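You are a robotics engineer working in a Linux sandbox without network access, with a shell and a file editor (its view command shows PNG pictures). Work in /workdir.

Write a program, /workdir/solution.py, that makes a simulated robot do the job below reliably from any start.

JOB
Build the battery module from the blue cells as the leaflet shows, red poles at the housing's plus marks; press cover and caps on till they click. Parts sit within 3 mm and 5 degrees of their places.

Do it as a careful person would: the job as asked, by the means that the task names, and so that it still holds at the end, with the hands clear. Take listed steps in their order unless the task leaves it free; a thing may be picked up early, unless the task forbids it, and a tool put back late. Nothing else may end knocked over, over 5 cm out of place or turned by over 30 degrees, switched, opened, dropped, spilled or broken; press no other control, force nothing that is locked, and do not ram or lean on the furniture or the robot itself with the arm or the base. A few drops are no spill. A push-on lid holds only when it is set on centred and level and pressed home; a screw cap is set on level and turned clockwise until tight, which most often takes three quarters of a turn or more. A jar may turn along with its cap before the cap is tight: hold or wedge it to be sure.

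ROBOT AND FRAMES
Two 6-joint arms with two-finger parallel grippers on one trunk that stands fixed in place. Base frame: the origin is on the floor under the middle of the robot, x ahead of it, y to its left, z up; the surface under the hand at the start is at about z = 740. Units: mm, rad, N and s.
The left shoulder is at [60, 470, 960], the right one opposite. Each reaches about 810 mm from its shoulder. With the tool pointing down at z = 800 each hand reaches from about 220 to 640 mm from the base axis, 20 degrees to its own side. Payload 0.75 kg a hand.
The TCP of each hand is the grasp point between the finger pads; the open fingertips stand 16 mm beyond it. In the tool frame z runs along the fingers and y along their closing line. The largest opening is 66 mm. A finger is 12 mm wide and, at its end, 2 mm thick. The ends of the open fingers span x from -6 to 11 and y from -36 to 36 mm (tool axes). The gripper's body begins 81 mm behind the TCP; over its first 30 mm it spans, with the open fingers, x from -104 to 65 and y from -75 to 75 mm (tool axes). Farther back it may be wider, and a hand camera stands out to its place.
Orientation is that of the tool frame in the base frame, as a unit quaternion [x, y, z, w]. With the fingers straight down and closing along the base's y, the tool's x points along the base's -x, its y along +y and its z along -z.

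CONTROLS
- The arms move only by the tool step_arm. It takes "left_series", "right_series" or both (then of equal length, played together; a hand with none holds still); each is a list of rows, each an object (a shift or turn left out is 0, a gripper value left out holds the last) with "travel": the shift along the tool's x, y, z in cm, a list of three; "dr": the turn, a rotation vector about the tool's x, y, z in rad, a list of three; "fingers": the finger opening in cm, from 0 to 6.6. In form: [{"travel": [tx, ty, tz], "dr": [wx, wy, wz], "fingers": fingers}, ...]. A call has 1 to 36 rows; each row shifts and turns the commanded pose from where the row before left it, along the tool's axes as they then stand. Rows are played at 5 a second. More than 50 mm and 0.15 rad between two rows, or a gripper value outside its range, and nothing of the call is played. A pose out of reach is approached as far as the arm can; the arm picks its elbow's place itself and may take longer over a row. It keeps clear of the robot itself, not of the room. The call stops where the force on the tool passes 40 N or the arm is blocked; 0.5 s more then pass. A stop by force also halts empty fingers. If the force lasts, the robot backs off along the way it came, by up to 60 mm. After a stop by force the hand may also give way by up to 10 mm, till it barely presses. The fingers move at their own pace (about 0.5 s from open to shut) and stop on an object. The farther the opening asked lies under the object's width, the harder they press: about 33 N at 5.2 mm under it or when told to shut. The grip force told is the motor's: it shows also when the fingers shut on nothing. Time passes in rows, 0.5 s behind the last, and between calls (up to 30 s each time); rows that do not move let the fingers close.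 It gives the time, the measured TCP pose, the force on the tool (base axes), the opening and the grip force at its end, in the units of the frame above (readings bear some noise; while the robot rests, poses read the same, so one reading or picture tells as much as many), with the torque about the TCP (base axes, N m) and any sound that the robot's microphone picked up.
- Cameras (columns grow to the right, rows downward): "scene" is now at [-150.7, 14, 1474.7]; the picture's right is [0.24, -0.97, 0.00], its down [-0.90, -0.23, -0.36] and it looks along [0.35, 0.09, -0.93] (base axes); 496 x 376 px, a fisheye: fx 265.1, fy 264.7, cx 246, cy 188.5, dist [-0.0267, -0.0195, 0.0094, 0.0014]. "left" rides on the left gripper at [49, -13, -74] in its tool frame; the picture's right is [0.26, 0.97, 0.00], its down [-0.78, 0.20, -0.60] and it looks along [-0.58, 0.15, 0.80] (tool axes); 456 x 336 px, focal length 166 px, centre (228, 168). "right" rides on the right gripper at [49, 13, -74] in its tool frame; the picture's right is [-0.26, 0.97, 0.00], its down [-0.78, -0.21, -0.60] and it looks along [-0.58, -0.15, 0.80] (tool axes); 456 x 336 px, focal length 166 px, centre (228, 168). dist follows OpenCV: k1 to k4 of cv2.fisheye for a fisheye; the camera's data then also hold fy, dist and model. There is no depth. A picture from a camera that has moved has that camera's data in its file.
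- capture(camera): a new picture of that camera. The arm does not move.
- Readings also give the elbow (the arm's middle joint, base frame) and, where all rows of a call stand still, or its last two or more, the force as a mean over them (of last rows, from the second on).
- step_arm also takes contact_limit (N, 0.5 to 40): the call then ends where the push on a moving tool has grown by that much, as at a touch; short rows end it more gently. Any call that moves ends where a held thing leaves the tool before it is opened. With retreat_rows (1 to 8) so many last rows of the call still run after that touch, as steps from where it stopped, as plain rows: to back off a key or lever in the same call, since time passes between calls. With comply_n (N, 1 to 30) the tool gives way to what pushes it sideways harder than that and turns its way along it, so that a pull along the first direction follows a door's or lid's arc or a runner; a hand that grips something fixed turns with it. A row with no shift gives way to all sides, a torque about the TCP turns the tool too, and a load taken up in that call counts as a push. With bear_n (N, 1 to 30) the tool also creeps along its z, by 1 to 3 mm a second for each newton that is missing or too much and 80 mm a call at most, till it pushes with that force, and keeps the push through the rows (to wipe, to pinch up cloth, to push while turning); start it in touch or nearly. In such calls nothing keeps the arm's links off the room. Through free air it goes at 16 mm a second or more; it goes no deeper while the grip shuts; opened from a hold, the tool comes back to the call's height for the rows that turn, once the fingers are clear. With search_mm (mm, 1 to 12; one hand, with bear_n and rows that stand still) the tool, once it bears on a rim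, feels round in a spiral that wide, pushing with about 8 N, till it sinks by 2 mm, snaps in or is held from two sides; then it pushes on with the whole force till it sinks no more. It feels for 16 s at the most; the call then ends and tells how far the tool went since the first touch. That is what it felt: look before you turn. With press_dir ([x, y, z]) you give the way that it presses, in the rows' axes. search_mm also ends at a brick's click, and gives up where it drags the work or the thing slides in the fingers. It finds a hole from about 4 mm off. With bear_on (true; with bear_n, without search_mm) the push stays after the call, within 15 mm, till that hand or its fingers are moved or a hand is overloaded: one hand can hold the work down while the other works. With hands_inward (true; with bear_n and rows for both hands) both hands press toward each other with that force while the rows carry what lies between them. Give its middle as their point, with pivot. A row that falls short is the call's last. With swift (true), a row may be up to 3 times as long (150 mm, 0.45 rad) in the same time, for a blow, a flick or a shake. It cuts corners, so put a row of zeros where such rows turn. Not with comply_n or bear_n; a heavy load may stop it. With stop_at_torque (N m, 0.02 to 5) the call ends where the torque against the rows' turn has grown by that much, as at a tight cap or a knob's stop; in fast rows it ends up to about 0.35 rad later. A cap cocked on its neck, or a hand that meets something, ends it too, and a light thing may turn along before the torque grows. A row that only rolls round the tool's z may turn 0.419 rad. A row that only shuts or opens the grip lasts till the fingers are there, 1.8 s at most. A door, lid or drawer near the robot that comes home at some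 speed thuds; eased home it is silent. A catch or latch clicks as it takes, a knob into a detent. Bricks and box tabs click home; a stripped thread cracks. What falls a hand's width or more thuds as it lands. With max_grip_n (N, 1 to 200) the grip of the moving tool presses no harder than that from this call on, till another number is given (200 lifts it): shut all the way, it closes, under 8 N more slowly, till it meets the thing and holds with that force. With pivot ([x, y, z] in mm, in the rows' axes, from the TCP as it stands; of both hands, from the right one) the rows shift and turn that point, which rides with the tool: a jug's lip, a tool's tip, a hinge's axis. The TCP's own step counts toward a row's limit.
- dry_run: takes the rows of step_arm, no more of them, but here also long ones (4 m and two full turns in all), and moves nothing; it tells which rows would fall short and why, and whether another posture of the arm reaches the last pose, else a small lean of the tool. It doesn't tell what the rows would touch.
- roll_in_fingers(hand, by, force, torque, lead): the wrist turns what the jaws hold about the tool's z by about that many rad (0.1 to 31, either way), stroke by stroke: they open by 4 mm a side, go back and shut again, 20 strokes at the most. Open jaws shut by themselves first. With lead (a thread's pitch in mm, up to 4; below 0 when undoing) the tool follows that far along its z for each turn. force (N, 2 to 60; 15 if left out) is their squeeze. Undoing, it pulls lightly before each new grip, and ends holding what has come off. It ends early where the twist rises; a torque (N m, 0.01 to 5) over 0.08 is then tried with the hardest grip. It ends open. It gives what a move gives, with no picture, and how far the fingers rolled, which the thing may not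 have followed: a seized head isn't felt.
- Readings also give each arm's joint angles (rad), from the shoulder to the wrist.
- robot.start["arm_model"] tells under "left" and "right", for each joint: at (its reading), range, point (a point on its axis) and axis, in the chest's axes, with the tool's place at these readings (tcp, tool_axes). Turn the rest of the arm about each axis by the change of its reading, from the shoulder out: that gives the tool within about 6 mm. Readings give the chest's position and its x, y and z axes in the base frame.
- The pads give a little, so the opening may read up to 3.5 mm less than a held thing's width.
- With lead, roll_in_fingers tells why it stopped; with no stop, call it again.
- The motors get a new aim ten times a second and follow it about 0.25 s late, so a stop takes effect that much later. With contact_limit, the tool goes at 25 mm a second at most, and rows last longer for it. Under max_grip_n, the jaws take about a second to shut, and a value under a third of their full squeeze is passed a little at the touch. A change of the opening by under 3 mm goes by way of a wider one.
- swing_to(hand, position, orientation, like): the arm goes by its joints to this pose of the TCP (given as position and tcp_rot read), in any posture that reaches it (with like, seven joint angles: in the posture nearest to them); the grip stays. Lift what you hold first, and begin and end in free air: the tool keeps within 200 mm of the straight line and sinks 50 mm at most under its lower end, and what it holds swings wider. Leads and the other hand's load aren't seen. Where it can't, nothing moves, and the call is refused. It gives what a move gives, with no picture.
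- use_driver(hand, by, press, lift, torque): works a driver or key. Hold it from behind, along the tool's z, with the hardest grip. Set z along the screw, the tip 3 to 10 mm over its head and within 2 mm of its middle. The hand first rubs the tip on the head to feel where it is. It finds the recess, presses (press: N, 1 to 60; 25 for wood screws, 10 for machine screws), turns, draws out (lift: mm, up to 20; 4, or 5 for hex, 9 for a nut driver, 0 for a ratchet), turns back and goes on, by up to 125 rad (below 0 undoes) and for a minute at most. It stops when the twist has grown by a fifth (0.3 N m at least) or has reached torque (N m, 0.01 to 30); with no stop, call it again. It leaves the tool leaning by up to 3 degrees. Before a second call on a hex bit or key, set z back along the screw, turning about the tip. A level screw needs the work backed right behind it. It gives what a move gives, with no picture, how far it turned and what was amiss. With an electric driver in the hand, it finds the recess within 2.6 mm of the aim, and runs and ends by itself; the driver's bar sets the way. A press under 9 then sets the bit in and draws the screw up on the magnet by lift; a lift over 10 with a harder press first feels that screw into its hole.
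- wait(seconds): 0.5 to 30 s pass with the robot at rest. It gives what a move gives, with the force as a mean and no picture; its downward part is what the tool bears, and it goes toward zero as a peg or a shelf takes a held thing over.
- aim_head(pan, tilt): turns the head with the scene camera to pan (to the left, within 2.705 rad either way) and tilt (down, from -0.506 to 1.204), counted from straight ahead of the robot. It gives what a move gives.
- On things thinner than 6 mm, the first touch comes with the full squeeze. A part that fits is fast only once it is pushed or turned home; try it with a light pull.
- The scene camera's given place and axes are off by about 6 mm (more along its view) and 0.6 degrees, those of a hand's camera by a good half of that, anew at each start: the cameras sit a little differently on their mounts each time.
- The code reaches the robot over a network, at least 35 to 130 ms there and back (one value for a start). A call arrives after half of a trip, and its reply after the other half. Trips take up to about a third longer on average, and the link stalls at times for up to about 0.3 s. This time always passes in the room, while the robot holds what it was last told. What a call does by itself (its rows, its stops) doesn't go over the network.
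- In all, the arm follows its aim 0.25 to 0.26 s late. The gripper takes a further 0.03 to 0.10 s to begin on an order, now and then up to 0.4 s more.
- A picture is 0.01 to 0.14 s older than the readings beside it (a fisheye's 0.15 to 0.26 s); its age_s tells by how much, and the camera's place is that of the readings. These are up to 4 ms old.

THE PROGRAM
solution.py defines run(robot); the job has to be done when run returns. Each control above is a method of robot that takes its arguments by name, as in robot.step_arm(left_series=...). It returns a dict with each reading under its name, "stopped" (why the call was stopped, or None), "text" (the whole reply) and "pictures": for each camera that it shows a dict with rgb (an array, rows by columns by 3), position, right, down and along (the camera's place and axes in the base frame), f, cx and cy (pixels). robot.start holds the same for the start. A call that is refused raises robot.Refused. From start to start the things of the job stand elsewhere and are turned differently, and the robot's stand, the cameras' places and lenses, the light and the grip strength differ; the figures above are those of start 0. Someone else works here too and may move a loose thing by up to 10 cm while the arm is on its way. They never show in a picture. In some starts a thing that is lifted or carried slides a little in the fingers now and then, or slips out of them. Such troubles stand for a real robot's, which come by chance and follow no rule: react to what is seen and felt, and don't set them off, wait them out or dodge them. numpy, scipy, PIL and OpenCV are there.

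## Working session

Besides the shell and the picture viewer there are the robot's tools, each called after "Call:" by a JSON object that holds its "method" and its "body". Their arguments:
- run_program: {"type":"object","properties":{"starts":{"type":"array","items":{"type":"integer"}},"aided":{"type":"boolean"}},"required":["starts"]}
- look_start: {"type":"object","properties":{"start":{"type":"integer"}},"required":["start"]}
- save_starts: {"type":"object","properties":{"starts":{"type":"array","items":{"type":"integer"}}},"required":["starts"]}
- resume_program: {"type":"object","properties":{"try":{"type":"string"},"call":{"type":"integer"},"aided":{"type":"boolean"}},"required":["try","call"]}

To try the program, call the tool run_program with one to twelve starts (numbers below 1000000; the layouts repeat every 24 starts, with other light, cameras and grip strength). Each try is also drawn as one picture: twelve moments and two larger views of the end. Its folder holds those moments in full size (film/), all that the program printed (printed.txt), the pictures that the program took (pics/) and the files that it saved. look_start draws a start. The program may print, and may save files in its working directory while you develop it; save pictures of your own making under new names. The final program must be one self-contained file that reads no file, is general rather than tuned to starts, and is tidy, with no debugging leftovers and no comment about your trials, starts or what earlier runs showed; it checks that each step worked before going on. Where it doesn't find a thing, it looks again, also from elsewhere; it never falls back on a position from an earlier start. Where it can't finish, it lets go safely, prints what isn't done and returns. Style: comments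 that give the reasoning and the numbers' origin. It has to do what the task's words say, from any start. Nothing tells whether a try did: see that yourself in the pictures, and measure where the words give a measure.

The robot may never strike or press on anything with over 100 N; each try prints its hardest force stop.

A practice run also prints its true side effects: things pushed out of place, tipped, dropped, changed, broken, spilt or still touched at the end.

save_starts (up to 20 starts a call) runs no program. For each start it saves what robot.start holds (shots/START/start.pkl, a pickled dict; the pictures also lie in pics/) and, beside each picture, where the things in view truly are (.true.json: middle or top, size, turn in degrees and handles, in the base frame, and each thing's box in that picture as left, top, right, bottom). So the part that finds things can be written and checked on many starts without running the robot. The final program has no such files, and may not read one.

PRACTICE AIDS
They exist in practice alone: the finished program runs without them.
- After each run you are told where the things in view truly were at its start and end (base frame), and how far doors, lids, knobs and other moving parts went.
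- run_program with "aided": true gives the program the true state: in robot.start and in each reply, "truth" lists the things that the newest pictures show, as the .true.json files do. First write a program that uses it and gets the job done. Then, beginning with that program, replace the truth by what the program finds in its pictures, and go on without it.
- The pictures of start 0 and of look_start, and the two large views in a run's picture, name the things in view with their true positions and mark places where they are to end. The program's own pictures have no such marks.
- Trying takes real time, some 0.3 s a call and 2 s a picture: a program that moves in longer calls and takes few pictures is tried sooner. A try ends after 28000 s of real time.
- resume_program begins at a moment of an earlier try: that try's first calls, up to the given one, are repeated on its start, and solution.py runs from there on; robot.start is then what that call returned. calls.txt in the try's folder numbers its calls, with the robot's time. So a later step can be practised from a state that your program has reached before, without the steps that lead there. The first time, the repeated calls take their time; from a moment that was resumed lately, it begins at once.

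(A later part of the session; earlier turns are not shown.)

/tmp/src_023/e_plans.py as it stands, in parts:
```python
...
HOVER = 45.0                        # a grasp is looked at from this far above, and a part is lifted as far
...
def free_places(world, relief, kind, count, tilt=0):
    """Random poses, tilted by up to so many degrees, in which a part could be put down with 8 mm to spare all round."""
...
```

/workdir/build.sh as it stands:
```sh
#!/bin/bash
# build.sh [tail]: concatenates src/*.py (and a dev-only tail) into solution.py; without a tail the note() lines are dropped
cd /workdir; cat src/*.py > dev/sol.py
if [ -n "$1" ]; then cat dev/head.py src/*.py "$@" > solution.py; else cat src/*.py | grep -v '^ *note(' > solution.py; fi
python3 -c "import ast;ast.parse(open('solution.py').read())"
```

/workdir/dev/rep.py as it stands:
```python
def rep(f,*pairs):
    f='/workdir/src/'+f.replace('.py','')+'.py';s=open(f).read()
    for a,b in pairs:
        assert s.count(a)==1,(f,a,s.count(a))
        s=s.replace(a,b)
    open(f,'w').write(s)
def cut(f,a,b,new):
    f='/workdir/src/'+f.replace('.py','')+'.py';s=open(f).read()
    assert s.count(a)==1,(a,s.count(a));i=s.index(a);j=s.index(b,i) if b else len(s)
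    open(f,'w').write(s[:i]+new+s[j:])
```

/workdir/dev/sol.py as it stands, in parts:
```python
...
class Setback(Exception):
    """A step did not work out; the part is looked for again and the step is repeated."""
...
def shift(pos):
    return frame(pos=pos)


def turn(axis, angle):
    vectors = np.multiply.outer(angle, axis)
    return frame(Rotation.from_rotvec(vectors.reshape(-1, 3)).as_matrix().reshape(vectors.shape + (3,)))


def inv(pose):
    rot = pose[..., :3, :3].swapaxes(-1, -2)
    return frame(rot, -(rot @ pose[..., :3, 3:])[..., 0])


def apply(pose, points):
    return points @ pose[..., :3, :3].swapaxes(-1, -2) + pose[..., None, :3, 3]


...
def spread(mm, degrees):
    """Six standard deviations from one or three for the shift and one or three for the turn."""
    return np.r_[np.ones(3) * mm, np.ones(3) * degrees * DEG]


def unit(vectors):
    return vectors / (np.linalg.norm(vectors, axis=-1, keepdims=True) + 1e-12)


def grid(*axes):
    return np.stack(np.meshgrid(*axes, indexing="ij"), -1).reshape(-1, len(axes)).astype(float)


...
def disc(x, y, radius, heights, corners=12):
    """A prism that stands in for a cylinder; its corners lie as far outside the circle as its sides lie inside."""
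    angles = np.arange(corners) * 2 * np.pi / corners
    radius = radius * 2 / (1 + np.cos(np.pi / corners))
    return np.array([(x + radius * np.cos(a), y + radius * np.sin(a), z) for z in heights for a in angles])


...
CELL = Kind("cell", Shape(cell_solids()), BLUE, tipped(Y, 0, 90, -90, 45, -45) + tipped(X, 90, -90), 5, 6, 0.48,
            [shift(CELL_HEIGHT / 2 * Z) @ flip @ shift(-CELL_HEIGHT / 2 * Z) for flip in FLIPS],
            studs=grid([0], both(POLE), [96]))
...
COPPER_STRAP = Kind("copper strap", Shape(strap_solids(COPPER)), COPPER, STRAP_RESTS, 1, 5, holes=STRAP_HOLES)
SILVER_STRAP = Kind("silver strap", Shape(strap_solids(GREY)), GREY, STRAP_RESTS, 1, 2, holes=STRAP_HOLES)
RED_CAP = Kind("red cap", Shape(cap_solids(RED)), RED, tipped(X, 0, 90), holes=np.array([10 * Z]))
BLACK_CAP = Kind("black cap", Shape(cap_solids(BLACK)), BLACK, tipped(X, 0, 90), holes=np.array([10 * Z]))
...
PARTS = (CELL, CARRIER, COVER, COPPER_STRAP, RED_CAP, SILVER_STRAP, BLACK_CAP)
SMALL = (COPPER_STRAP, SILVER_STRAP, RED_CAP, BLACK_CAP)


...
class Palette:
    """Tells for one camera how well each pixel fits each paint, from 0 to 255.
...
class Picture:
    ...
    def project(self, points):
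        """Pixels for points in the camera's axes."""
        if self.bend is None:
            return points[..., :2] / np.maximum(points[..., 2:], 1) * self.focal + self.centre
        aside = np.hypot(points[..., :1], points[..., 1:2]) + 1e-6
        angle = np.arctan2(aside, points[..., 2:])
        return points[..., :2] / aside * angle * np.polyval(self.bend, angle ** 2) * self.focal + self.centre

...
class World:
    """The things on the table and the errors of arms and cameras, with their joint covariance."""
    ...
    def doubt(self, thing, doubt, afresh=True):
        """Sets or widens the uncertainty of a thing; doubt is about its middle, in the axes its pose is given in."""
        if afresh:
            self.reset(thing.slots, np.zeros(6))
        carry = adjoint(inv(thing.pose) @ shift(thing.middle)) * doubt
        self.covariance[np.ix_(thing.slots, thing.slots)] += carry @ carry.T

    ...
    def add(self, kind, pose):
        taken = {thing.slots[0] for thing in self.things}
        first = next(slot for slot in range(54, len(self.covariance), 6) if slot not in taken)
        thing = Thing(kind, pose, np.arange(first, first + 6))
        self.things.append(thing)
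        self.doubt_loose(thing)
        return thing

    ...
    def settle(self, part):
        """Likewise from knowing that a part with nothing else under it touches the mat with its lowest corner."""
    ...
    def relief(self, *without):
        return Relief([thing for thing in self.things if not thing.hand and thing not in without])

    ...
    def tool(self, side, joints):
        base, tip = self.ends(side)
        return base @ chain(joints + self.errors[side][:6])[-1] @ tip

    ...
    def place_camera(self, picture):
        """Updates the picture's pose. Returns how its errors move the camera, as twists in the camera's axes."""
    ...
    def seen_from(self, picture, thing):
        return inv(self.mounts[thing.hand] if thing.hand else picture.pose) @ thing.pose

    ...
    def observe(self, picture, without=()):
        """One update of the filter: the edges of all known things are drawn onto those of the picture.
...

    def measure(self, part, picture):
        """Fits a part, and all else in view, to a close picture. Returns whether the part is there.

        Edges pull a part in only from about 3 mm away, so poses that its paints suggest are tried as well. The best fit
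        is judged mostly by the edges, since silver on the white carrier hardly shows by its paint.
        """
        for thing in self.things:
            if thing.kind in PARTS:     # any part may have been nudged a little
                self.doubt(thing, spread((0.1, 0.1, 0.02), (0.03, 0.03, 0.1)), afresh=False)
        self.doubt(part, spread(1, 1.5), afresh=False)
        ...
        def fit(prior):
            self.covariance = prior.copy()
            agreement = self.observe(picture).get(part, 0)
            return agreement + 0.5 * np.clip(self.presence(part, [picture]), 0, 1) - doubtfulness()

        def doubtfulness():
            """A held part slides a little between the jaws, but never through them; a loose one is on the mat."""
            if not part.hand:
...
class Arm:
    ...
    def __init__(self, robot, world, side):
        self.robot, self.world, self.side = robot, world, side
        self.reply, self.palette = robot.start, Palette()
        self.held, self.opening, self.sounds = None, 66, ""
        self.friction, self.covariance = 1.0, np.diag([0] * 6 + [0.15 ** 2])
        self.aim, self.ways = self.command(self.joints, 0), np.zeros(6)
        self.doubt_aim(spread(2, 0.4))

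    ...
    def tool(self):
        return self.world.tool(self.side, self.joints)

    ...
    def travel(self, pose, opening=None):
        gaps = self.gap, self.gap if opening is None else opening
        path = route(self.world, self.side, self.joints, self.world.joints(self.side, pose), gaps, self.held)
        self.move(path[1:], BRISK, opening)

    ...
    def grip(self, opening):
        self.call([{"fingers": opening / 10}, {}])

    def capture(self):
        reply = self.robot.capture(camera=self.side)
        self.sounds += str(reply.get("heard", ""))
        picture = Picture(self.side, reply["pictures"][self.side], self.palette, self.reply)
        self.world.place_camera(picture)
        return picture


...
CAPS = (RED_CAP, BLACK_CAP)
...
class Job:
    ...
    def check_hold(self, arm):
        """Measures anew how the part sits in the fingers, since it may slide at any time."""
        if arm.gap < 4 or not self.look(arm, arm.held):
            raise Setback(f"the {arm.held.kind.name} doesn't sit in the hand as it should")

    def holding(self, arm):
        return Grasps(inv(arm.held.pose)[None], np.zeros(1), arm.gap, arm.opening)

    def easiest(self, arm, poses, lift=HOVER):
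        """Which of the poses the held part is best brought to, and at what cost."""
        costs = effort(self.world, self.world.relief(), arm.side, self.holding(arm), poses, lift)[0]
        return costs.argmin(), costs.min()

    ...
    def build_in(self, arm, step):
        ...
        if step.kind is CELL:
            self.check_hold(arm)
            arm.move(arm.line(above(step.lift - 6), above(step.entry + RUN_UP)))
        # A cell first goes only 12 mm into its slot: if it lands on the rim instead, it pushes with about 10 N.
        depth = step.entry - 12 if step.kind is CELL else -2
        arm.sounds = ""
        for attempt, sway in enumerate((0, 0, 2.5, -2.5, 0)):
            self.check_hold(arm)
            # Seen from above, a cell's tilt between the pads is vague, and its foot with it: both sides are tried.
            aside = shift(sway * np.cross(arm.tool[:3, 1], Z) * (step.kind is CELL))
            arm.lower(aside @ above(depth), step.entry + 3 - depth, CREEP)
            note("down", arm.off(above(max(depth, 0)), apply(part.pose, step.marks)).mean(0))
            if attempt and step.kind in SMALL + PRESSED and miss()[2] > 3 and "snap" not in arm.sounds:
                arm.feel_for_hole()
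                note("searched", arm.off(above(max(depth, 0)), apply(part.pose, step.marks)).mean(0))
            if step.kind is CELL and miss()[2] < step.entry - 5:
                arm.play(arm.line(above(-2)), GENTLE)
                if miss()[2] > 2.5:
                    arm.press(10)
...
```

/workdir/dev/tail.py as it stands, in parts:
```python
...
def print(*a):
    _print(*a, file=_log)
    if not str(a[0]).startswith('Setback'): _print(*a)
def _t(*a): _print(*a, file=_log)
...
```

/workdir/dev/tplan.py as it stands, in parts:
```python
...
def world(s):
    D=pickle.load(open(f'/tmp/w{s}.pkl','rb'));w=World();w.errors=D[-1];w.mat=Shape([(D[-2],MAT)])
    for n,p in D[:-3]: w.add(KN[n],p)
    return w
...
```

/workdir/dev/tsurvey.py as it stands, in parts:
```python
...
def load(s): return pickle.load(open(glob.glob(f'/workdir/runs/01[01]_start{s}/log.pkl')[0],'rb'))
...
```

View /tmp/m.png

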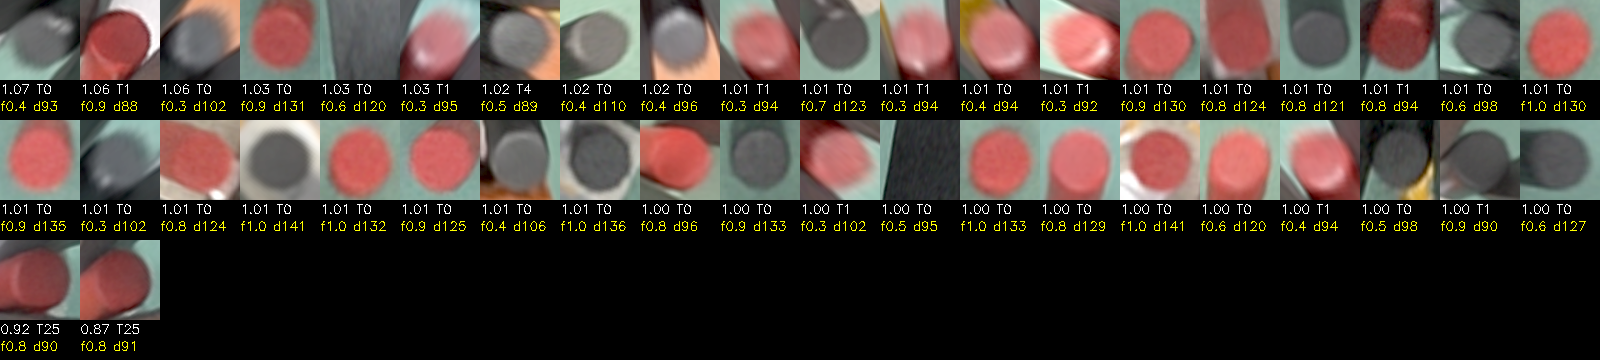

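```bash
cd /workdir; python3 - <<'E'
import glob,cv2,numpy as np
ims=[]
for n,(x,y) in {457:(643-512,292-224),461:(900-768,312-224),463:(1155-1024,312-224),474:(131,538-448),477:(387-256,537-448),546:(1132-1024,936-896),551:(1408-1280,992-896),553:(1663-1536,992-896),565:(897-768,1216-1120)}.items():
    f=glob.glob(f'runs/023_start248/pics/{n}_*.png')[0];im=cv2.imread(f);x=int(68+x*1.25);y=int(20+y*1.25)
    g=cv2.GaussianBlur(im.astype(np.float32).mean(2),(0,0),.7)
    print(n,g[y,x-12:x+13:2].round().astype(int).tolist())
    ims.append((255*(cv2.resize(im[y-25:y+25,x-25:x+25],(200,200),interpolation=cv2.INTER_CUBIC)/255.)**.6).astype(np.uint8))
cv2.imwrite('/tmp/m.png',np.hstack(ims))
E
```

```text
457 [86, 38, 42, 54, 68, 66, 59, 56, 54, 50, 49, 67, 100]
461 [14, 20, 21, 22, 31, 40, 48, 52, 54, 55, 54, 55, 50]
463 [21, 23, 23, 25, 27, 31, 33, 36, 39, 39, 39, 39, 38]
474 [11, 20, 24, 24, 24, 25, 26, 22, 24, 27, 27, 27, 23]
477 [25, 48, 48, 49, 49, 46, 34, 21, 24, 49, 51, 51, 52]
546 [41, 23, 25, 21, 9, 3, 4, 9, 21, 24, 23, 26, 39]
551 [19, 19, 18, 5, 0, 0, 1, 1, 7, 17, 18, 18, 19]
553 [136, 138, 137, 126, 51, 5, 4, 4, 6, 69, 140, 140, 140]
565 [123, 124, 96, 18, 8, 7, 6, 15, 87, 108, 108, 113, 110]
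```

View /tmp/m.png

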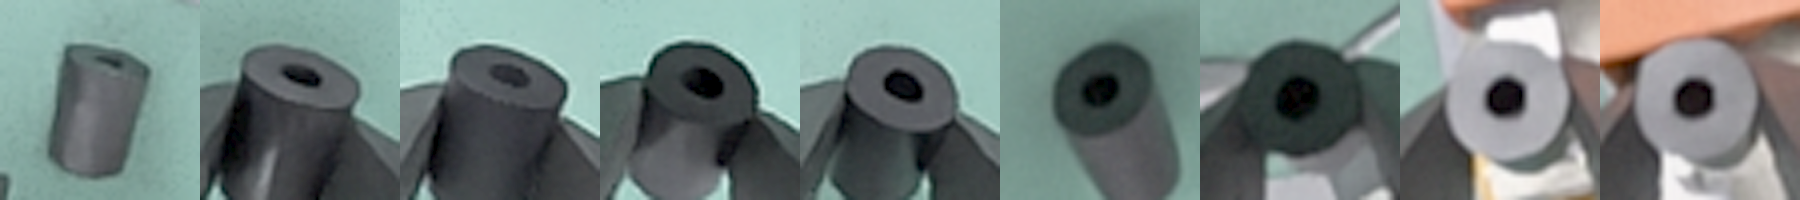

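```bash
cd /workdir; grep -n "def disc" -A8 src/*.py | head -12; grep -n "CAPS" src/*.py | cut -c1-150; cat dev/tail.py | cut -c1-220; cat /tmp/reg.txt | grep -v "n=17.*minq 0.[4-9][0-9]  $" | cut -c1-200
```

```text
src/b_shapes.py:9:def disc(x, y, radius, heights, corners=12):
src/b_shapes.py-10-    """A prism that stands in for a cylinder; its corners lie as far outside the circle as its sides lie inside."""
src/b_shapes.py-11-    angles = np.arange(corners) * 2 * np.pi / corners
src/b_shapes.py-12-    radius = radius * 2 / (1 + np.cos(np.pi / corners))
src/b_shapes.py-13-    return np.array([(x + radius * np.cos(a), y + radius * np.sin(a), z) for z in heights for a in angles])
src/b_shapes.py-14-
src/b_shapes.py-15-
src/b_shapes.py-16-class Shape:
src/b_shapes.py-17-    """Convex solids, each given by its corners and its paint. Solids painted HOLE are cut out of the first one."""
src/g_job.py:19:CAPS = (RED_CAP, BLACK_CAP)
src/g_job.py:20:PRESSED = (COVER,) + CAPS
src/g_job.py:52:                    for kind, x in zip(CAPS, both(END_STUD))]
src/g_job.py:62:    if kind in CAPS and not faces[2]:
src/g_job.py:347:            if step.kind in CAPS:       # both ends look alike, so it may well be upside down


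# ---- dev only
import time, pickle, os, re
np.set_printoptions(precision=1, suppress=True, linewidth=200)
_log = open('trace.txt', 'w', buffering=1); _print = print; _n = [0]; _job = [None]; _truth = [[]]; _calls = [0]; _H = [None]
_NAME = {'blue cell': CELL, 'module housing': HOUSING, 'busbar carrier': CARRIER, 'copper strap': COPPER_STRAP, 'silver strap': SILVER_STRAP, 'busbar cover': COVER, 'red pole cap': RED_CAP, 'black pole cap': BLACK_CAP}
def print(*a):
    _print(*a, file=_log)
    if not str(a[0]).startswith('Setback'): _print(*a)
def _t(*a): _print(*a, file=_log)
def note(*a):
    def f(x):
        if isinstance(x, Leg): return f"{x.part.kind.name} {x.part.middle.round()} up{x.part.pose[2,2]:.2f} {x.side} cost {x.cost:.1f} home {x.home} stop {None if x.stop is None else x.stop[:2,3].round()} rough {x.grasp.
        return f'{x:.2f}' if isinstance(x, float) else x
    _t('' if a[0].isupper() else '  ', *map(f, a))
def _wrap(cls, name, after):
    f = getattr(cls, name)
    def g(self, *a, **k):
        r = f(self, *a, **k); after(self, r, *a, **k); return r
    setattr(cls, name, g)
class _Robot:
    def __init__(s, r): s.r = r; s.start = r.start; s.Refused = r.Refused
    def __getattr__(s, name):
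        def g(**k):
            r = getattr(s.r, name)(**k); _calls[0] += 1
            if name == 'capture':
                _truth[0] = r.get('truth', []); s.data = r['pictures'][k['camera']]
                for t in _truth[0]:
                    if t['name'] == 'module housing': _H[0] = t
            return r
        return g
def _call(s, r, rows, **o):
    o = {k: v for k, v in o.items() if k != 'press_dir'}
    extra = [k + ':' + str(v) for k, v in s.reply.items() if k not in _keys and k not in ('truth', 'stopped', 'text', 'pictures') and 'allow a turn' not in k and 'mean force' not in k and 'stops so far' not in k]
    _t(f"    {'CALL' if r or extra or o else 'call'}#{_calls[0]} t{s.reply['time_s']:.0f} {s.side[0]} n{len(rows)} {o or ''} gap{s.gap:.1f} F{np.round(s.reply[s.side+'_ft_force']).astype(int)} {r or ''} {extra or ''}")
_text = [0]
_wrap(Arm, 'call', _call)
def _play(s, r, path, pace, *a, **k):
    e = s.tool[:3, 3] - s.world.tool(s.side, path[-1])[:3, 3]
    _t(f"      miss {e.round(1)} q {((s.joints-path[-1])*1e3).round(1)} way {s.ways.round(1)} fr [{s.friction:.2f}] at {s.joints.round(3).tolist()} aim {s.aim.round(4).tolist()}")
_wrap(Arm, 'play', _play)
_wrap(Arm, 'learn', lambda s, r, *a: r or _t('   UNEXPLAINED miss', (a[0]*1e3).round()))
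def _overlay(w, p, k=2):
    im = cv2.resize(p.rgb, None, fx=k, fy=k, interpolation=cv2.INTER_CUBIC); sc = w.scene(p)
    for i in range(len(w.things)):
        for u in p.project(apply(sc[i][1], p.outline(sc, i)[0])): cv2.circle(im, tuple(np.round(((u+.5)*k-.5)*4).astype(int)), 3, (255, 255, 0), -1, cv2.LINE_AA, 2)
    return im
def _state(w):
    return dict(things=[(t.kind.name, t.pose, t.slots, t.hand, t.built_in) for t in w.things], errors=dict(w.errors), mounts=dict(w.mounts), seen_at=dict(w.seen_at), cov=w.covariance.copy(), mat=w.mat.solids[0])
_obs = World.observe
def _observe(s, p, *a, **k):
    r = _obs(s, p, *a, **k); s.last = p, r; s.seen = getattr(s, 'seen', []) + [r]; return r
World.observe = _observe
def _true(w, part, tool=None):
    c = [t for t in _truth[0] if _NAME.get(t['name']) is part.kind]
    if not c or not _H[0]: return ''
    pose = part.pose if tool is None else tool @ part.pose
    m = apply(inv(w.housing.pose) @ pose, part.kind.shape.middle[None])[0]
    H = shift((*_H[0]['centre'][:2], 746)) @ turn(Z, _H[0]['yaw'] * DEG)
    q = apply(inv(H), np.array([t['centre'] for t in c], float)); i = np.linalg.norm(q - m, axis=1).argmin()
    return f"true {q[i].round(1)} yaw {(c[i]['yaw']-_H[0]['yaw']+90)%180-90:.0f} tilt {c[i]['tilt']} err {(m-q[i]).round(1)}"
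_lk = Job.look
def _look(s, arm, part, *a, **k):
    w = s.world; st = _state(w); before = part.pose; pal = (arm.palette.mat, arm.palette.level); _n[0] += 1
    w.seen = []; r = _lk(s, arm, part, *a, **k); p, ag = w.last
    d = untwist(inv(before) @ part.pose); data = dict(s.robot.data); data['rgb'] = cv2.imencode('.png', data['rgb'])[1]
    pickle.dump(dict(st, part=w.things.index(part), side=arm.side, data=data, palette=pal, truth=_truth[0], H=_H[0], reply={k: v for k, v in arm.reply.items() if k not in ('truth', 'pictures', 'text')}), open(f'snap{_n[0
    _t(f"    look#{_n[0]} {part.kind.name} held={bool(part.hand)} ok={r} pres {w.presence(part,[p]):.2f} agree {'/'.join('%.2f' % a.get(part,-1) for a in w.seen)} d {d[:3].round(1)} {(d[3:]/DEG).round(1)} {_true(w, part,
    cv2.imwrite(f'look{_n[0]:03d}.jpg', _overlay(w, p)[..., ::-1], [cv2.IMWRITE_JPEG_QUALITY, 85])
    return r
Job.look = _look
def _survey(s, r, *a):
    pickle.dump(_state(s.world), open('survey.pkl', 'wb'))
    _t('SURVEY', [(k.name[:6], len(s.world.all_of(k))) for k in PARTS if len(s.world.all_of(k)) != k.count], s.world.things[0].middle.round(), 'cpu %.0f' % time.process_time())
_wrap(Job, 'survey', _survey)
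def _search(s, r, kind, spot=None):
    _t('SEARCHED', kind.name, spot, '->', [(t.middle.round().tolist(), round(t.pose[2, 2], 2)) for t in s.world.all_of(kind) if not t.built_in], 'missing' * s.world.missing(kind), _true(s.world, s.world.things[-1]))
_wrap(Job, 'search', _search)
_run = run
def run(robot):
    global _keys
    _keys = set(robot.start)
    try: _run(_Robot(robot))
    except Exception:
        import traceback; _t(traceback.format_exc()); _print('CRASH', traceback.format_exc()[-150:])
    finally: _t('END cpu %.0f calls %d' % (time.process_time(), _calls[0]))
```

```bash
cd /workdir/dev; cat > /tmp/e.py <<'E'
from rep import rep
rep('b_shapes',("""SMALL = (COPPER_STRAP, SILVER_STRAP, RED_CAP, BLACK_CAP)
""","""CAPS = (RED_CAP, BLACK_CAP)
SMALL = (COPPER_STRAP, SILVER_STRAP) + CAPS
"""))
rep('d_world',("""    def measure(self, part, picture):
""",'''    def tell_ends(self, cap, picture):
        """Takes a cap to be the other way up if its hole shows at the wrong end. Returns whether it does.

        In pictures the open end's middle is over 1.3 times darker than its rim, the closed end's under 1.1 times.
        """
        pose, middle = self.seen_from(picture, cap), cap.kind.shape.middle
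        eye = inv(pose)[:3, 3]
        top = eye[2] > middle[2]
        end, rings = 2 * middle * top, np.r_[disc(0, 0, 1, [0]), disc(0, 0, 4.8, [0])]
        pixels = picture.project(apply(pose @ shift(end + grid((-1, 0, 1), (-1, 0, 1), [0])), rings))
        grey = cv2.remap(cv2.blur(picture.rgb, (2, 2)), pixels.astype(np.float32), None, cv2.INTER_LINEAR).mean(2) + 5
        contrast, facing = (np.sort(grey[:, 12:])[:, 2] / grey[:, :12].mean(1)).max(), abs(unit(eye - end)[2])
        wrong = contrast > 1.3 and facing > 0.3 if top else contrast < 1.1 and facing > 0.6
        if wrong:
            cap.pose = cap.pose @ shift(2 * middle) @ turn(X, np.pi)
            self.doubt(cap, spread(1, 1.5))
        return wrong

    def measure(self, part, picture):
'''),("""                    self.observe(picture)
            self.settle(part)
""","""                    self.observe(picture)
            if part.kind in CAPS:
                self.tell_ends(part, picture)
            self.settle(part)
"""))
rep('g_job',("""CAPS = (RED_CAP, BLACK_CAP)
""",""),
("""            raise Setback(f"the {arm.held.kind.name} doesn't sit in the hand as it should")
""","""            raise Setback(f"the {arm.held.kind.name} doesn't sit in the hand as it should")
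        if arm.held.kind in CAPS and self.world.tell_ends(arm.held, arm.picture):
            raise Setback(f"the {arm.held.kind.name} is the other way up than was thought")
"""),
("""            # Seen from above, a cell's tilt between the pads is vague, and its foot with it: both sides are tried.
            aside = shift(sway * np.cross(arm.tool[:3, 1], Z) * (step.kind is CELL))
""","""            # Along the pads, which is also along the camera's view, the part's place is vague: both sides are tried.
            aside = shift(sway * np.cross(arm.tool[:3, 1], Z))
"""),
("""            if step.kind in CAPS:       # both ends look alike, so it may well be upside down
                part.pose = part.pose @ shift(2 * step.kind.shape.middle) @ turn(X, np.pi)
""",""))
rep('f_arms',("""        picture = Picture(self.side, reply["pictures"][self.side], self.palette, self.reply)
        self.world.place_camera(picture)
        return picture
""","""        self.picture = Picture(self.side, reply["pictures"][self.side], self.palette, self.reply)
        self.world.place_camera(self.picture)
        return self.picture
"""),("""        self.reply, self.palette = robot.start, Palette()
""","""        self.reply, self.palette, self.picture = robot.start, Palette(), None
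"""))
rep('d_world',("cv2.remap(cv2.blur(picture.rgb, (2, 2)), pixels","cv2.remap(picture.rgb, pixels"))
E
PYTHONPATH=. python3 /tmp/e.py; pgrep -f tsurv2 | wc -l; cat ../src/*.py > /tmp/sol_new.py; cat > t39.py <<'E'
import sys,pickle;sys.path.insert(0,'/tmp')
from sol_new import *
R=pickle.load(open('/tmp/caps.pkl','rb'));w=World();n=[0,0,0]
for r in R:
    p=Picture.__new__(Picture);p.rgb,p.focal,p.centre,p.bend,p.pose=r['rgb'],r['focal'],r['centre'],None,np.eye(4)
    w.things=[];c=w.add(RED_CAP,r['pose']);a=w.tell_ends(c,p)
    c.pose=r['pose']@shift(19.6*Z)@turn(X,np.pi);b=w.tell_ends(c,p);n[0]+=1;n[1]+=a;n[2]+=b
print('looks, false flips, corrected',n)
E
python3 t39.py
```

```text
3
looks, false flips, corrected [677, np.int64(0), np.int64(486)]
```

```bash
cd /workdir; cat > dev/tail_drop.py <<'E'
# dev only: each cap is let fall once, tilted, over a free spot, to exercise the recovery of lying caps
_bi = Job.build_in; _dropped = set()
def _build_in(s, arm, step):
    if step.kind in CAPS and step.kind.name not in _dropped:
        _dropped.add(step.kind.name)
        stops = free_places(s.world, s.world.relief(), step.kind, 3000, 60)
        stop = stops[s.easiest(arm, stops)[0]]
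        arm.travel(shift(HOVER * Z) @ stop @ inv(arm.held.pose))
        arm.grip(40); arm.grip(0)
        raise Setback("STAGED DROP")
    return _bi(s, arm, step)
Job.build_in = _build_in
_te = World.tell_ends
def _tell_ends(s, cap, p):
    r = _te(s, cap, p)
    if r: _t('ENDS turned', cap.kind.name, bool(cap.hand))
    return r
World.tell_ends = _tell_ends
E
grep -n "def free_places" -A22 src/e_plans.py; ./build.sh dev/tail.py dev/tail_drop.py; sleep 420; pgrep -f tsurv2 | wc -l;  wc -l /tmp/o1 /tmp/o2; cat /tmp/o1 /tmp/o2 | grep -v "n=17.*minq 0.[4-9][0-9]  $" | cut -c1-200
```

```text
135:def free_places(world, relief, kind, count, tilt=0):
136-    """Random poses, tilted by up to so many degrees, in which a part could be put down with 8 mm to spare all round."""
137-    rests = np.array([kind.rests[k] for k in ((0, 0, 1, 2) if kind is CELL else (0,))] * count)[:count]
138-    random, middle = world.rng.uniform, world.housing.middle[1]
139-    yaws, spins = random(0, 2 * np.pi, (2, count))
140-    drop = 10 * (tilt > 0)      # a part that is held askew may have the fingertips under it
141-    places = random((200, middle - 450, TABLE), (650, middle + 450, TABLE + drop), (count, 3))
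142-    poses = kind.resting(turn(X, random(0, tilt * DEG, count)) @ turn(Z, spins) @ rests, places, yaws)
143-    spots = apply(poses, kind.shape.spots[::6])
144-    free = ((world.inset(spots) > 12) & (relief.height(spots, 8) == TABLE)).all(1)
145-    return poses[free & (world.inset(places) > 50)]
146-
147-
148-@dataclass
149-class Leg:
150-    """One pick and one place: in the module (home), at a stop on the mat, or else wherever there is room."""
151-    cost: float
152-    part: Thing
153-    side: str
154-    grasp: Grasps
155-    home: bool
156-    stop: np.ndarray = None
157-
0
  37 /tmp/o1
  39 /tmp/o2
  76 total
018_start143 59s n=16  07 med 0.5 minq 0.41   
    MISS copper strap [359.0, -111.0, 745.0]
019_start167 31s n=16  06 med 0.8 minq 0.49   
    MISS copper strap [359.0, -111.0, 745.0]
020_start170 56s n=17  17 med 0.5 minq 0.45 late [('red cap', [276.0, -230.0, 750.0], np.float64(0.45))]
020_start191 157s n=16  11 med 0.7 minq 0.38 late [('black cap', [274.0, -128.0, 748.0], np.float64(0.38))] 
    MISS copper strap [359.0, -111.0, 745.0] 
    black cap [277.0, -121.0, 750.0] e[-3.4 -1.2 -2.3] yaw0.0 tilt90.0/0 q0.38
021_start215 61s n=16  07 med 0.6 minq 0.43   
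    MISS copper strap [359.0, -111.0, 745.0]
024_start263 40s n=16  11 med 0.6 minq 0.39 late [('black cap', [282.0, -120.0, 750.0], np.float64(0.39))] 
    MISS copper strap [359.0, -111.0, 745.0]
```

Call:
{"method": "run_program", "body": {"starts": [275,276,277,278,279,280,281,282], "aided": true}}

```text
start 275: the program ran to its end; ended at 1358 s after 524 calls; force stops 0; side effects: none; picture: runs/026_start275/film.png
truly, at the start (base frame, mm): blue cell middle [321.0, 14.0, 791.0], turned 36.0 degrees; blue cell middle [470.0, 235.0, 797.0], turned -106.0 degrees; blue cell middle [395.0, 340.0, 797.0], turned 90.0 degrees; blue cell middle [678.0, 159.0, 791.0], turned 74.0 degrees; blue cell middle [638.0, 239.0, 791.0], turned 110.0 degrees; blue cell middle [631.0, 314.0, 791.0], turned 111.0 degrees; busbar carrier middle [577.0, -350.0, 761.0], turned -90.0 degrees; copper strap middle [572.0, 14.0, 745.0], turned -92.0 degrees; copper strap middle [395.0, -182.0, 745.0], turned 93.0 degrees; copper strap middle [322.0, -334.0, 745.0], turned 95.0 degrees; copper strap middle [457.0, -495.0, 745.0], turned 42.0 degrees; silver strap middle [489.0, -254.0, 745.0], turned 24.0 degrees; silver strap middle [341.0, -163.0, 745.0], turned 55.0 degrees; busbar cover middle [403.0, -305.0, 748.0], turned -89.0 degrees; red pole cap middle [300.0, 163.0, 750.0], turned -76.0 degrees; black pole cap middle [353.0, 102.0, 750.0], turned -113.0 degrees
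truly, at the end (base frame, mm): blue cell middle [486.0, 26.0, 801.0], turned -90.0 degrees; blue cell middle [486.0, -34.0, 801.0], turned -90.0 degrees; blue cell middle [485.0, -94.0, 801.0], turned -91.0 degrees; blue cell middle [486.0, -124.0, 801.0], turned 89.0 degrees; blue cell middle [486.0, -64.0, 801.0], turned 89.0 degrees; blue cell middle [486.0, -4.0, 801.0], turned 90.0 degrees; busbar carrier middle [485.0, -49.0, 849.0], turned -90.0 degrees; copper strap middle [502.0, 11.0, 850.0], turned -90.0 degrees; silver strap middle [470.0, 41.0, 850.0], turned -90.0 degrees; busbar cover middle [485.0, -49.0, 852.0], turned 90.0 degrees; red pole cap middle [469.0, 56.0, 857.0], turned 47.0 degrees; mica strip middle [340.0, 665.0, 751.0], turned -89.0 degrees; mica strip middle [425.0, 665.0, 751.0], turned -90.0 degrees; end block middle [340.0, 840.0, 756.0], turned -90.0 degrees
The module is built.

start 276: the program ran to its end; ended at 1176 s after 443 calls; force stops 0; side effects: none; picture: runs/026_start276/film.png
truly, at the start (base frame, mm): blue cell middle [371.0, 114.0, 794.0], turned -159.0 degrees; blue cell middle [321.0, 264.0, 794.0], turned -73.0 degrees; blue cell middle [414.0, 292.0, 797.0], turned 103.0 degrees; blue cell middle [535.0, 170.0, 797.0], turned -90.0 degrees; blue cell middle [535.0, 255.0, 797.0], turned 90.0 degrees; blue cell middle [528.0, 303.0, 797.0], turned -82.0 degrees; busbar carrier middle [541.0, -327.0, 761.0], turned 90.0 degrees; copper strap middle [401.0, -463.0, 745.0], turned 134.0 degrees; copper strap middle [633.0, -224.0, 745.0], turned -100.0 degrees; copper strap middle [608.0, -163.0, 745.0], turned -6.0 degrees; copper strap middle [504.0, -329.0, 745.0], turned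 -54.0 degrees; copper strap middle [457.0, -512.0, 745.0], turned -133.0 degrees; silver strap middle [367.0, 40.0, 745.0], turned -171.0 degrees; silver strap middle [374.0, -91.0, 745.0], turned -66.0 degrees; busbar cover middle [388.0, -302.0, 748.0], turned -107.0 degrees; red pole cap middle [397.0, -6.0, 750.0], turned -85.0 degrees
truly, at the end (base frame, mm): blue cell middle [486.0, 26.0, 801.0], turned -90.0 degrees; blue cell middle [485.0, -94.0, 801.0], turned -90.0 degrees; blue cell middle [486.0, -35.0, 801.0], turned -90.0 degrees; blue cell middle [485.0, -124.0, 801.0], turned 89.0 degrees; blue cell middle [485.0, -4.0, 801.0], turned 90.0 degrees; blue cell middle [485.0, -64.0, 801.0], turned 90.0 degrees; busbar carrier middle [486.0, -50.0, 849.0], turned -90.0 degrees; silver strap middle [469.0, -140.0, 850.0], turned 90.0 degrees; busbar cover middle [486.0, -50.0, 852.0], turned 90.0 degrees; black pole cap middle [469.0, -155.0, 857.0], turned -157.0 degrees; mica strip middle [340.0, 665.0, 751.0], turned -89.0 degrees; mica strip middle [425.0, 665.0, 751.0], turned -90.0 degrees; end block middle [340.0, 840.0, 756.0], turned -90.0 degrees; mica strip middle [510.0, 665.0, 751.0], turned -89.0 degrees
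The module is built.

start 277: the program ran to its end; ended at 1375 s after 545 calls; force stops 0; side effects: none; picture: runs/026_start277/film.png
truly, at the start (base frame, mm): blue cell middle [342.0, 115.0, 759.0], turned -175.0 degrees; blue cell middle [316.0, 249.0, 791.0], turned 134.0 degrees; blue cell middle [460.0, 333.0, 797.0], turned -19.0 degrees; blue cell middle [540.0, 146.0, 783.0], turned -120.0 degrees; blue cell middle [535.0, 305.0, 797.0], turned 90.0 degrees; blue cell middle [535.0, 390.0, 797.0], turned -90.0 degrees; busbar carrier middle [566.0, -319.0, 761.0], turned -87.0 degrees; copper strap middle [372.0, 120.0, 745.0], turned -177.0 degrees; copper strap middle [393.0, -311.0, 745.0], turned -34.0 degrees; copper strap middle [326.0, -463.0, 745.0], turned -177.0 degrees; copper strap middle [340.0, 25.0, 745.0], turned 55.0 degrees; copper strap middle [406.0, -409.0, 745.0], turned -20.0 degrees; silver strap middle [396.0, -245.0, 745.0], turned 80.0 degrees; silver strap middle [323.0, -201.0, 745.0], turned -128.0 degrees; busbar cover middle [483.0, -252.0, 748.0], turned -89.0 degrees; red pole cap middle [576.0, 42.0, 750.0], turned 5.0 degrees
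truly, at the end (base frame, mm): blue cell middle [485.0, -75.0, 801.0], turned 90.0 degrees; blue cell middle [484.0, 75.0, 801.0], turned -90.0 degrees; blue cell middle [485.0, 45.0, 801.0], turned 91.0 degrees; blue cell middle [485.0, -15.0, 801.0], turned 90.0 degrees; blue cell middle [485.0, -45.0, 801.0], turned -90.0 degrees; blue cell middle [485.0, 14.0, 801.0], turned -90.0 degrees; busbar carrier middle [486.0, 0.0, 849.0], turned -90.0 degrees; copper strap middle [501.0, 59.0, 850.0], turned 91.0 degrees; silver strap middle [468.0, 90.0, 850.0], turned 88.0 degrees; busbar cover middle [486.0, 0.0, 852.0], turned -90.0 degrees; mica strip middle [340.0, 715.0, 751.0], turned -89.0 degrees; mica strip middle [425.0, 715.0, 751.0], turned -90.0 degrees
Not done: red cap, black cap

start 278: the program ran to its end; ended at 1967 s after 661 calls; force stops 0; side effects: none; picture: runs/026_start278/film.png
truly, at the start (base frame, mm): blue cell middle [345.0, 220.0, 797.0], turned -90.0 degrees; blue cell middle [415.0, 269.0, 797.0], turned -21.0 degrees; blue cell middle [416.0, 376.0, 797.0], turned -118.0 degrees; blue cell middle [540.0, 141.0, 791.0], turned 167.0 degrees; blue cell middle [487.0, 262.0, 797.0], turned 75.0 degrees; blue cell middle [619.0, 255.0, 791.0], turned 155.0 degrees; busbar carrier middle [424.0, -445.0, 749.0], turned 5.0 degrees; copper strap middle [313.0, 13.0, 745.0], turned 7.0 degrees; copper strap middle [299.0, -245.0, 745.0], turned -177.0 degrees; copper strap middle [686.0, -308.0, 745.0], turned -65.0 degrees; copper strap middle [277.0, -187.0, 745.0], turned -32.0 degrees; copper strap middle [350.0, -47.0, 745.0], turned -97.0 degrees; silver strap middle [271.0, 91.0, 745.0], turned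 93.0 degrees; busbar cover middle [476.0, -245.0, 748.0], turned -16.0 degrees; red pole cap middle [335.0, -159.0, 750.0], turned 131.0 degrees; black pole cap middle [257.0, -48.0, 750.0], turned 117.0 degrees
truly, at the end (base frame, mm): blue cell middle [436.0, -46.0, 801.0], turned -90.0 degrees; blue cell middle [436.0, -16.0, 801.0], turned 90.0 degrees; blue cell middle [435.0, 14.0, 801.0], turned -90.0 degrees; blue cell middle [435.0, 44.0, 801.0], turned 90.0 degrees; blue cell middle [436.0, 74.0, 801.0], turned -90.0 degrees; blue cell middle [436.0, -76.0, 801.0], turned 90.0 degrees; busbar carrier middle [436.0, -1.0, 849.0], turned -89.0 degrees; copper strap middle [451.0, 59.0, 850.0], turned -90.0 degrees; silver strap middle [418.0, 89.0, 850.0], turned -88.0 degrees; busbar cover middle [436.0, -1.0, 852.0], turned 91.0 degrees; red pole cap middle [418.0, 104.0, 857.0], turned -3.0 degrees; mica strip middle [290.0, 715.0, 751.0], turned -89.0 degrees; mica strip middle [375.0, 715.0, 751.0], turned -90.0 degrees; mica strip middle [460.0, 715.0, 751.0], turned -89.0 degrees
The module is built.

start 279: the program ran to its end; ended at 1518 s after 595 calls; force stops 0; side effects: none; picture: runs/026_start279/film.png
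truly, at the start (base frame, mm): blue cell middle [390.0, 263.0, 797.0], turned -128.0 degrees; blue cell middle [245.0, 408.0, 753.0], turned -167.0 degrees; blue cell middle [403.0, 417.0, 797.0], turned -26.0 degrees; blue cell middle [485.0, 320.0, 797.0], turned -90.0 degrees; blue cell middle [526.0, 461.0, 797.0], turned 98.0 degrees; blue cell middle [630.0, 476.0, 791.0], turned -19.0 degrees; busbar carrier middle [527.0, -200.0, 761.0], turned -90.0 degrees; copper strap middle [444.0, -108.0, 745.0], turned -153.0 degrees; copper strap middle [386.0, -185.0, 745.0], turned 78.0 degrees; copper strap middle [322.0, 25.0, 745.0], turned -171.0 degrees; copper strap middle [539.0, 42.0, 745.0], turned 138.0 degrees; copper strap middle [251.0, 27.0, 745.0], turned 103.0 degrees; silver strap middle [316.0, 128.0, 745.0], turned 119.0 degrees; silver strap middle [296.0, -37.0, 745.0], turned -104.0 degrees; busbar cover middle [332.0, -321.0, 748.0], turned -56.0 degrees; black pole cap middle [371.0, 65.0, 750.0], turned 118.0 degrees
truly, at the end (base frame, mm): blue cell middle [436.0, 85.0, 801.0], turned 90.0 degrees; blue cell middle [435.0, 25.0, 801.0], turned 91.0 degrees; blue cell middle [436.0, 145.0, 801.0], turned 90.0 degrees; blue cell middle [436.0, 115.0, 801.0], turned -90.0 degrees; blue cell middle [436.0, 175.0, 801.0], turned -90.0 degrees; blue cell middle [436.0, 55.0, 801.0], turned -90.0 degrees; busbar carrier middle [436.0, 100.0, 849.0], turned -90.0 degrees; copper strap middle [451.0, 160.0, 850.0], turned -90.0 degrees; silver strap middle [419.0, 190.0, 850.0], turned -89.0 degrees; busbar cover middle [436.0, 100.0, 852.0], turned -89.0 degrees; mica strip middle [290.0, 815.0, 751.0], turned -89.0 degrees
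Not done: red cap, black cap

start 280: the program ran to its end; ended at 1751 s after 598 calls; force stops 0; side effects: none; picture: runs/026_start280/film.png
truly, at the start (base frame, mm): blue cell middle [298.0, 98.0, 791.0], turned -171.0 degrees; blue cell middle [252.0, 287.0, 791.0], turned -155.0 degrees; blue cell middle [258.0, 465.0, 791.0], turned -12.0 degrees; blue cell middle [468.0, 205.0, 783.0], turned -91.0 degrees; blue cell middle [485.0, 355.0, 797.0], turned 90.0 degrees; blue cell middle [485.0, 440.0, 797.0], turned -90.0 degrees; busbar carrier middle [502.0, -215.0, 758.0], turned -93.0 degrees; copper strap middle [352.0, -203.0, 745.0], turned 115.0 degrees; copper strap middle [394.0, -428.0, 745.0], turned -111.0 degrees; copper strap middle [252.0, -300.0, 745.0], turned 15.0 degrees; copper strap middle [271.0, -114.0, 745.0], turned 135.0 degrees; silver strap middle [552.0, 110.0, 745.0], turned -163.0 degrees; silver strap middle [499.0, -374.0, 745.0], turned -27.0 degrees; busbar cover middle [425.0, -240.0, 748.0], turned -90.0 degrees; red pole cap middle [513.0, 7.0, 750.0], turned -116.0 degrees; black pole cap middle [309.0, -20.0, 750.0], turned -67.0 degrees
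truly, at the end (base frame, mm): blue cell middle [436.0, 124.0, 801.0], turned -90.0 degrees; blue cell middle [435.0, 4.0, 801.0], turned -90.0 degrees; blue cell middle [435.0, 34.0, 801.0], turned 90.0 degrees; blue cell middle [435.0, -26.0, 801.0], turned 90.0 degrees; blue cell middle [435.0, 64.0, 801.0], turned -90.0 degrees; blue cell middle [436.0, 94.0, 801.0], turned 90.0 degrees; busbar carrier middle [436.0, 49.0, 849.0], turned -91.0 degrees; copper strap middle [451.0, 110.0, 850.0], turned -91.0 degrees; silver strap middle [422.0, 139.0, 850.0], turned 86.0 degrees; busbar cover middle [436.0, 49.0, 852.0], turned -91.0 degrees; mica strip middle [290.0, 765.0, 751.0], turned -89.0 degrees; mica strip middle [375.0, 765.0, 751.0], turned -90.0 degrees
Not done: red cap, black cap

start 281: the program ran to its end; ended at 1203 s after 469 calls; force stops 0; side effects: none; picture: runs/026_start281/film.png
truly, at the start (base frame, mm): blue cell middle [305.0, 122.0, 791.0], turned 131.0 degrees; blue cell middle [320.0, 228.0, 791.0], turned -43.0 degrees; blue cell middle [365.0, 430.0, 753.0], turned -106.0 degrees; blue cell middle [535.0, 170.0, 797.0], turned -90.0 degrees; blue cell middle [535.0, 255.0, 797.0], turned 90.0 degrees; blue cell middle [646.0, 349.0, 753.0], turned -145.0 degrees; busbar carrier middle [577.0, -350.0, 761.0], turned -90.0 degrees; copper strap middle [371.0, 21.0, 745.0], turned 88.0 degrees; copper strap middle [301.0, -390.0, 745.0], turned 157.0 degrees; copper strap middle [375.0, -277.0, 745.0], turned 151.0 degrees; copper strap middle [358.0, -170.0, 745.0], turned -134.0 degrees; copper strap middle [405.0, -402.0, 745.0], turned -54.0 degrees; silver strap middle [602.0, -41.0, 745.0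], turned -68.0 degrees; silver strap middle [372.0, -345.0, 745.0], turned -147.0 degrees; busbar cover middle [483.0, -347.0, 748.0], turned -86.0 degrees; red pole cap middle [311.0, -213.0, 750.0], turned 108.0 degrees
truly, at the end (base frame, mm): blue cell middle [485.0, -64.0, 801.0], turned 90.0 degrees; blue cell middle [486.0, -94.0, 801.0], turned -90.0 degrees; blue cell middle [486.0, -34.0, 801.0], turned -90.0 degrees; blue cell middle [485.0, 26.0, 801.0], turned -90.0 degrees; blue cell middle [485.0, -4.0, 801.0], turned 90.0 degrees; blue cell middle [485.0, -124.0, 801.0], turned 90.0 degrees; busbar carrier middle [485.0, -49.0, 849.0], turned -89.0 degrees; copper strap middle [501.0, 11.0, 850.0], turned 91.0 degrees; busbar cover middle [485.0, -49.0, 852.0], turned -89.0 degrees; mica strip middle [340.0, 665.0, 751.0], turned -89.0 degrees; mica strip middle [425.0, 665.0, 751.0], turned -90.0 degrees; end block middle [340.0, 840.0, 756.0], turned -90.0 degrees; mica strip middle [510.0, 665.0, 751.0], turned -89.0 degrees
The module is built.

start 282: the program ran to its end; ended at 1085 s after 435 calls; force stops 0; side effects: none; picture: runs/026_start282/film.png
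truly, at the start (base frame, mm): blue cell middle [475.0, 212.0, 797.0], turned -142.0 degrees; blue cell middle [395.0, 255.0, 797.0], turned -90.0 degrees; blue cell middle [298.0, 270.0, 753.0], turned 126.0 degrees; blue cell middle [577.0, 206.0, 797.0], turned 60.0 degrees; blue cell middle [479.0, 297.0, 797.0], turned -71.0 degrees; blue cell middle [659.0, 300.0, 791.0], turned -166.0 degrees; busbar carrier middle [607.0, -336.0, 761.0], turned 86.0 degrees; copper strap middle [445.0, -220.0, 745.0], turned -177.0 degrees; copper strap middle [370.0, -14.0, 745.0], turned 41.0 degrees; copper strap middle [376.0, 86.0, 745.0], turned 82.0 degrees; copper strap middle [511.0, -222.0, 745.0], turned 23.0 degrees; silver strap middle [314.0, -25.0, 745.0], turned 89.0 degrees; silver strap middle [453.0, -498.0, 745.0], turned 116.0 degrees; busbar cover middle [466.0, -341.0, 748.0], turned -90.0 degrees; red pole cap middle [601.0, -130.0, 750.0], turned -30.0 degrees; black pole cap middle [315.0, 211.0, 750.0], turned 138.0 degrees
truly, at the end (base frame, mm): blue cell middle [485.0, 24.0, 801.0], turned -90.0 degrees; blue cell middle [485.0, -95.0, 801.0], turned -90.0 degrees; blue cell middle [485.0, -125.0, 801.0], turned 90.0 degrees; blue cell middle [486.0, -65.0, 801.0], turned 90.0 degrees; blue cell middle [485.0, -36.0, 801.0], turned -90.0 degrees; blue cell middle [485.0, -6.0, 801.0], turned 90.0 degrees; busbar carrier middle [485.0, -50.0, 849.0], turned -91.0 degrees; busbar cover middle [485.0, -50.0, 852.0], turned -92.0 degrees; black pole cap middle [467.0, -155.0, 857.0], turned -105.0 degrees; mica strip middle [340.0, 665.0, 751.0], turned -89.0 degrees; mica strip middle [425.0, 665.0, 751.0], turned -90.0 degrees; end block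 middle [340.0, 840.0, 756.0], turned -90.0 degrees
The module is built.
```

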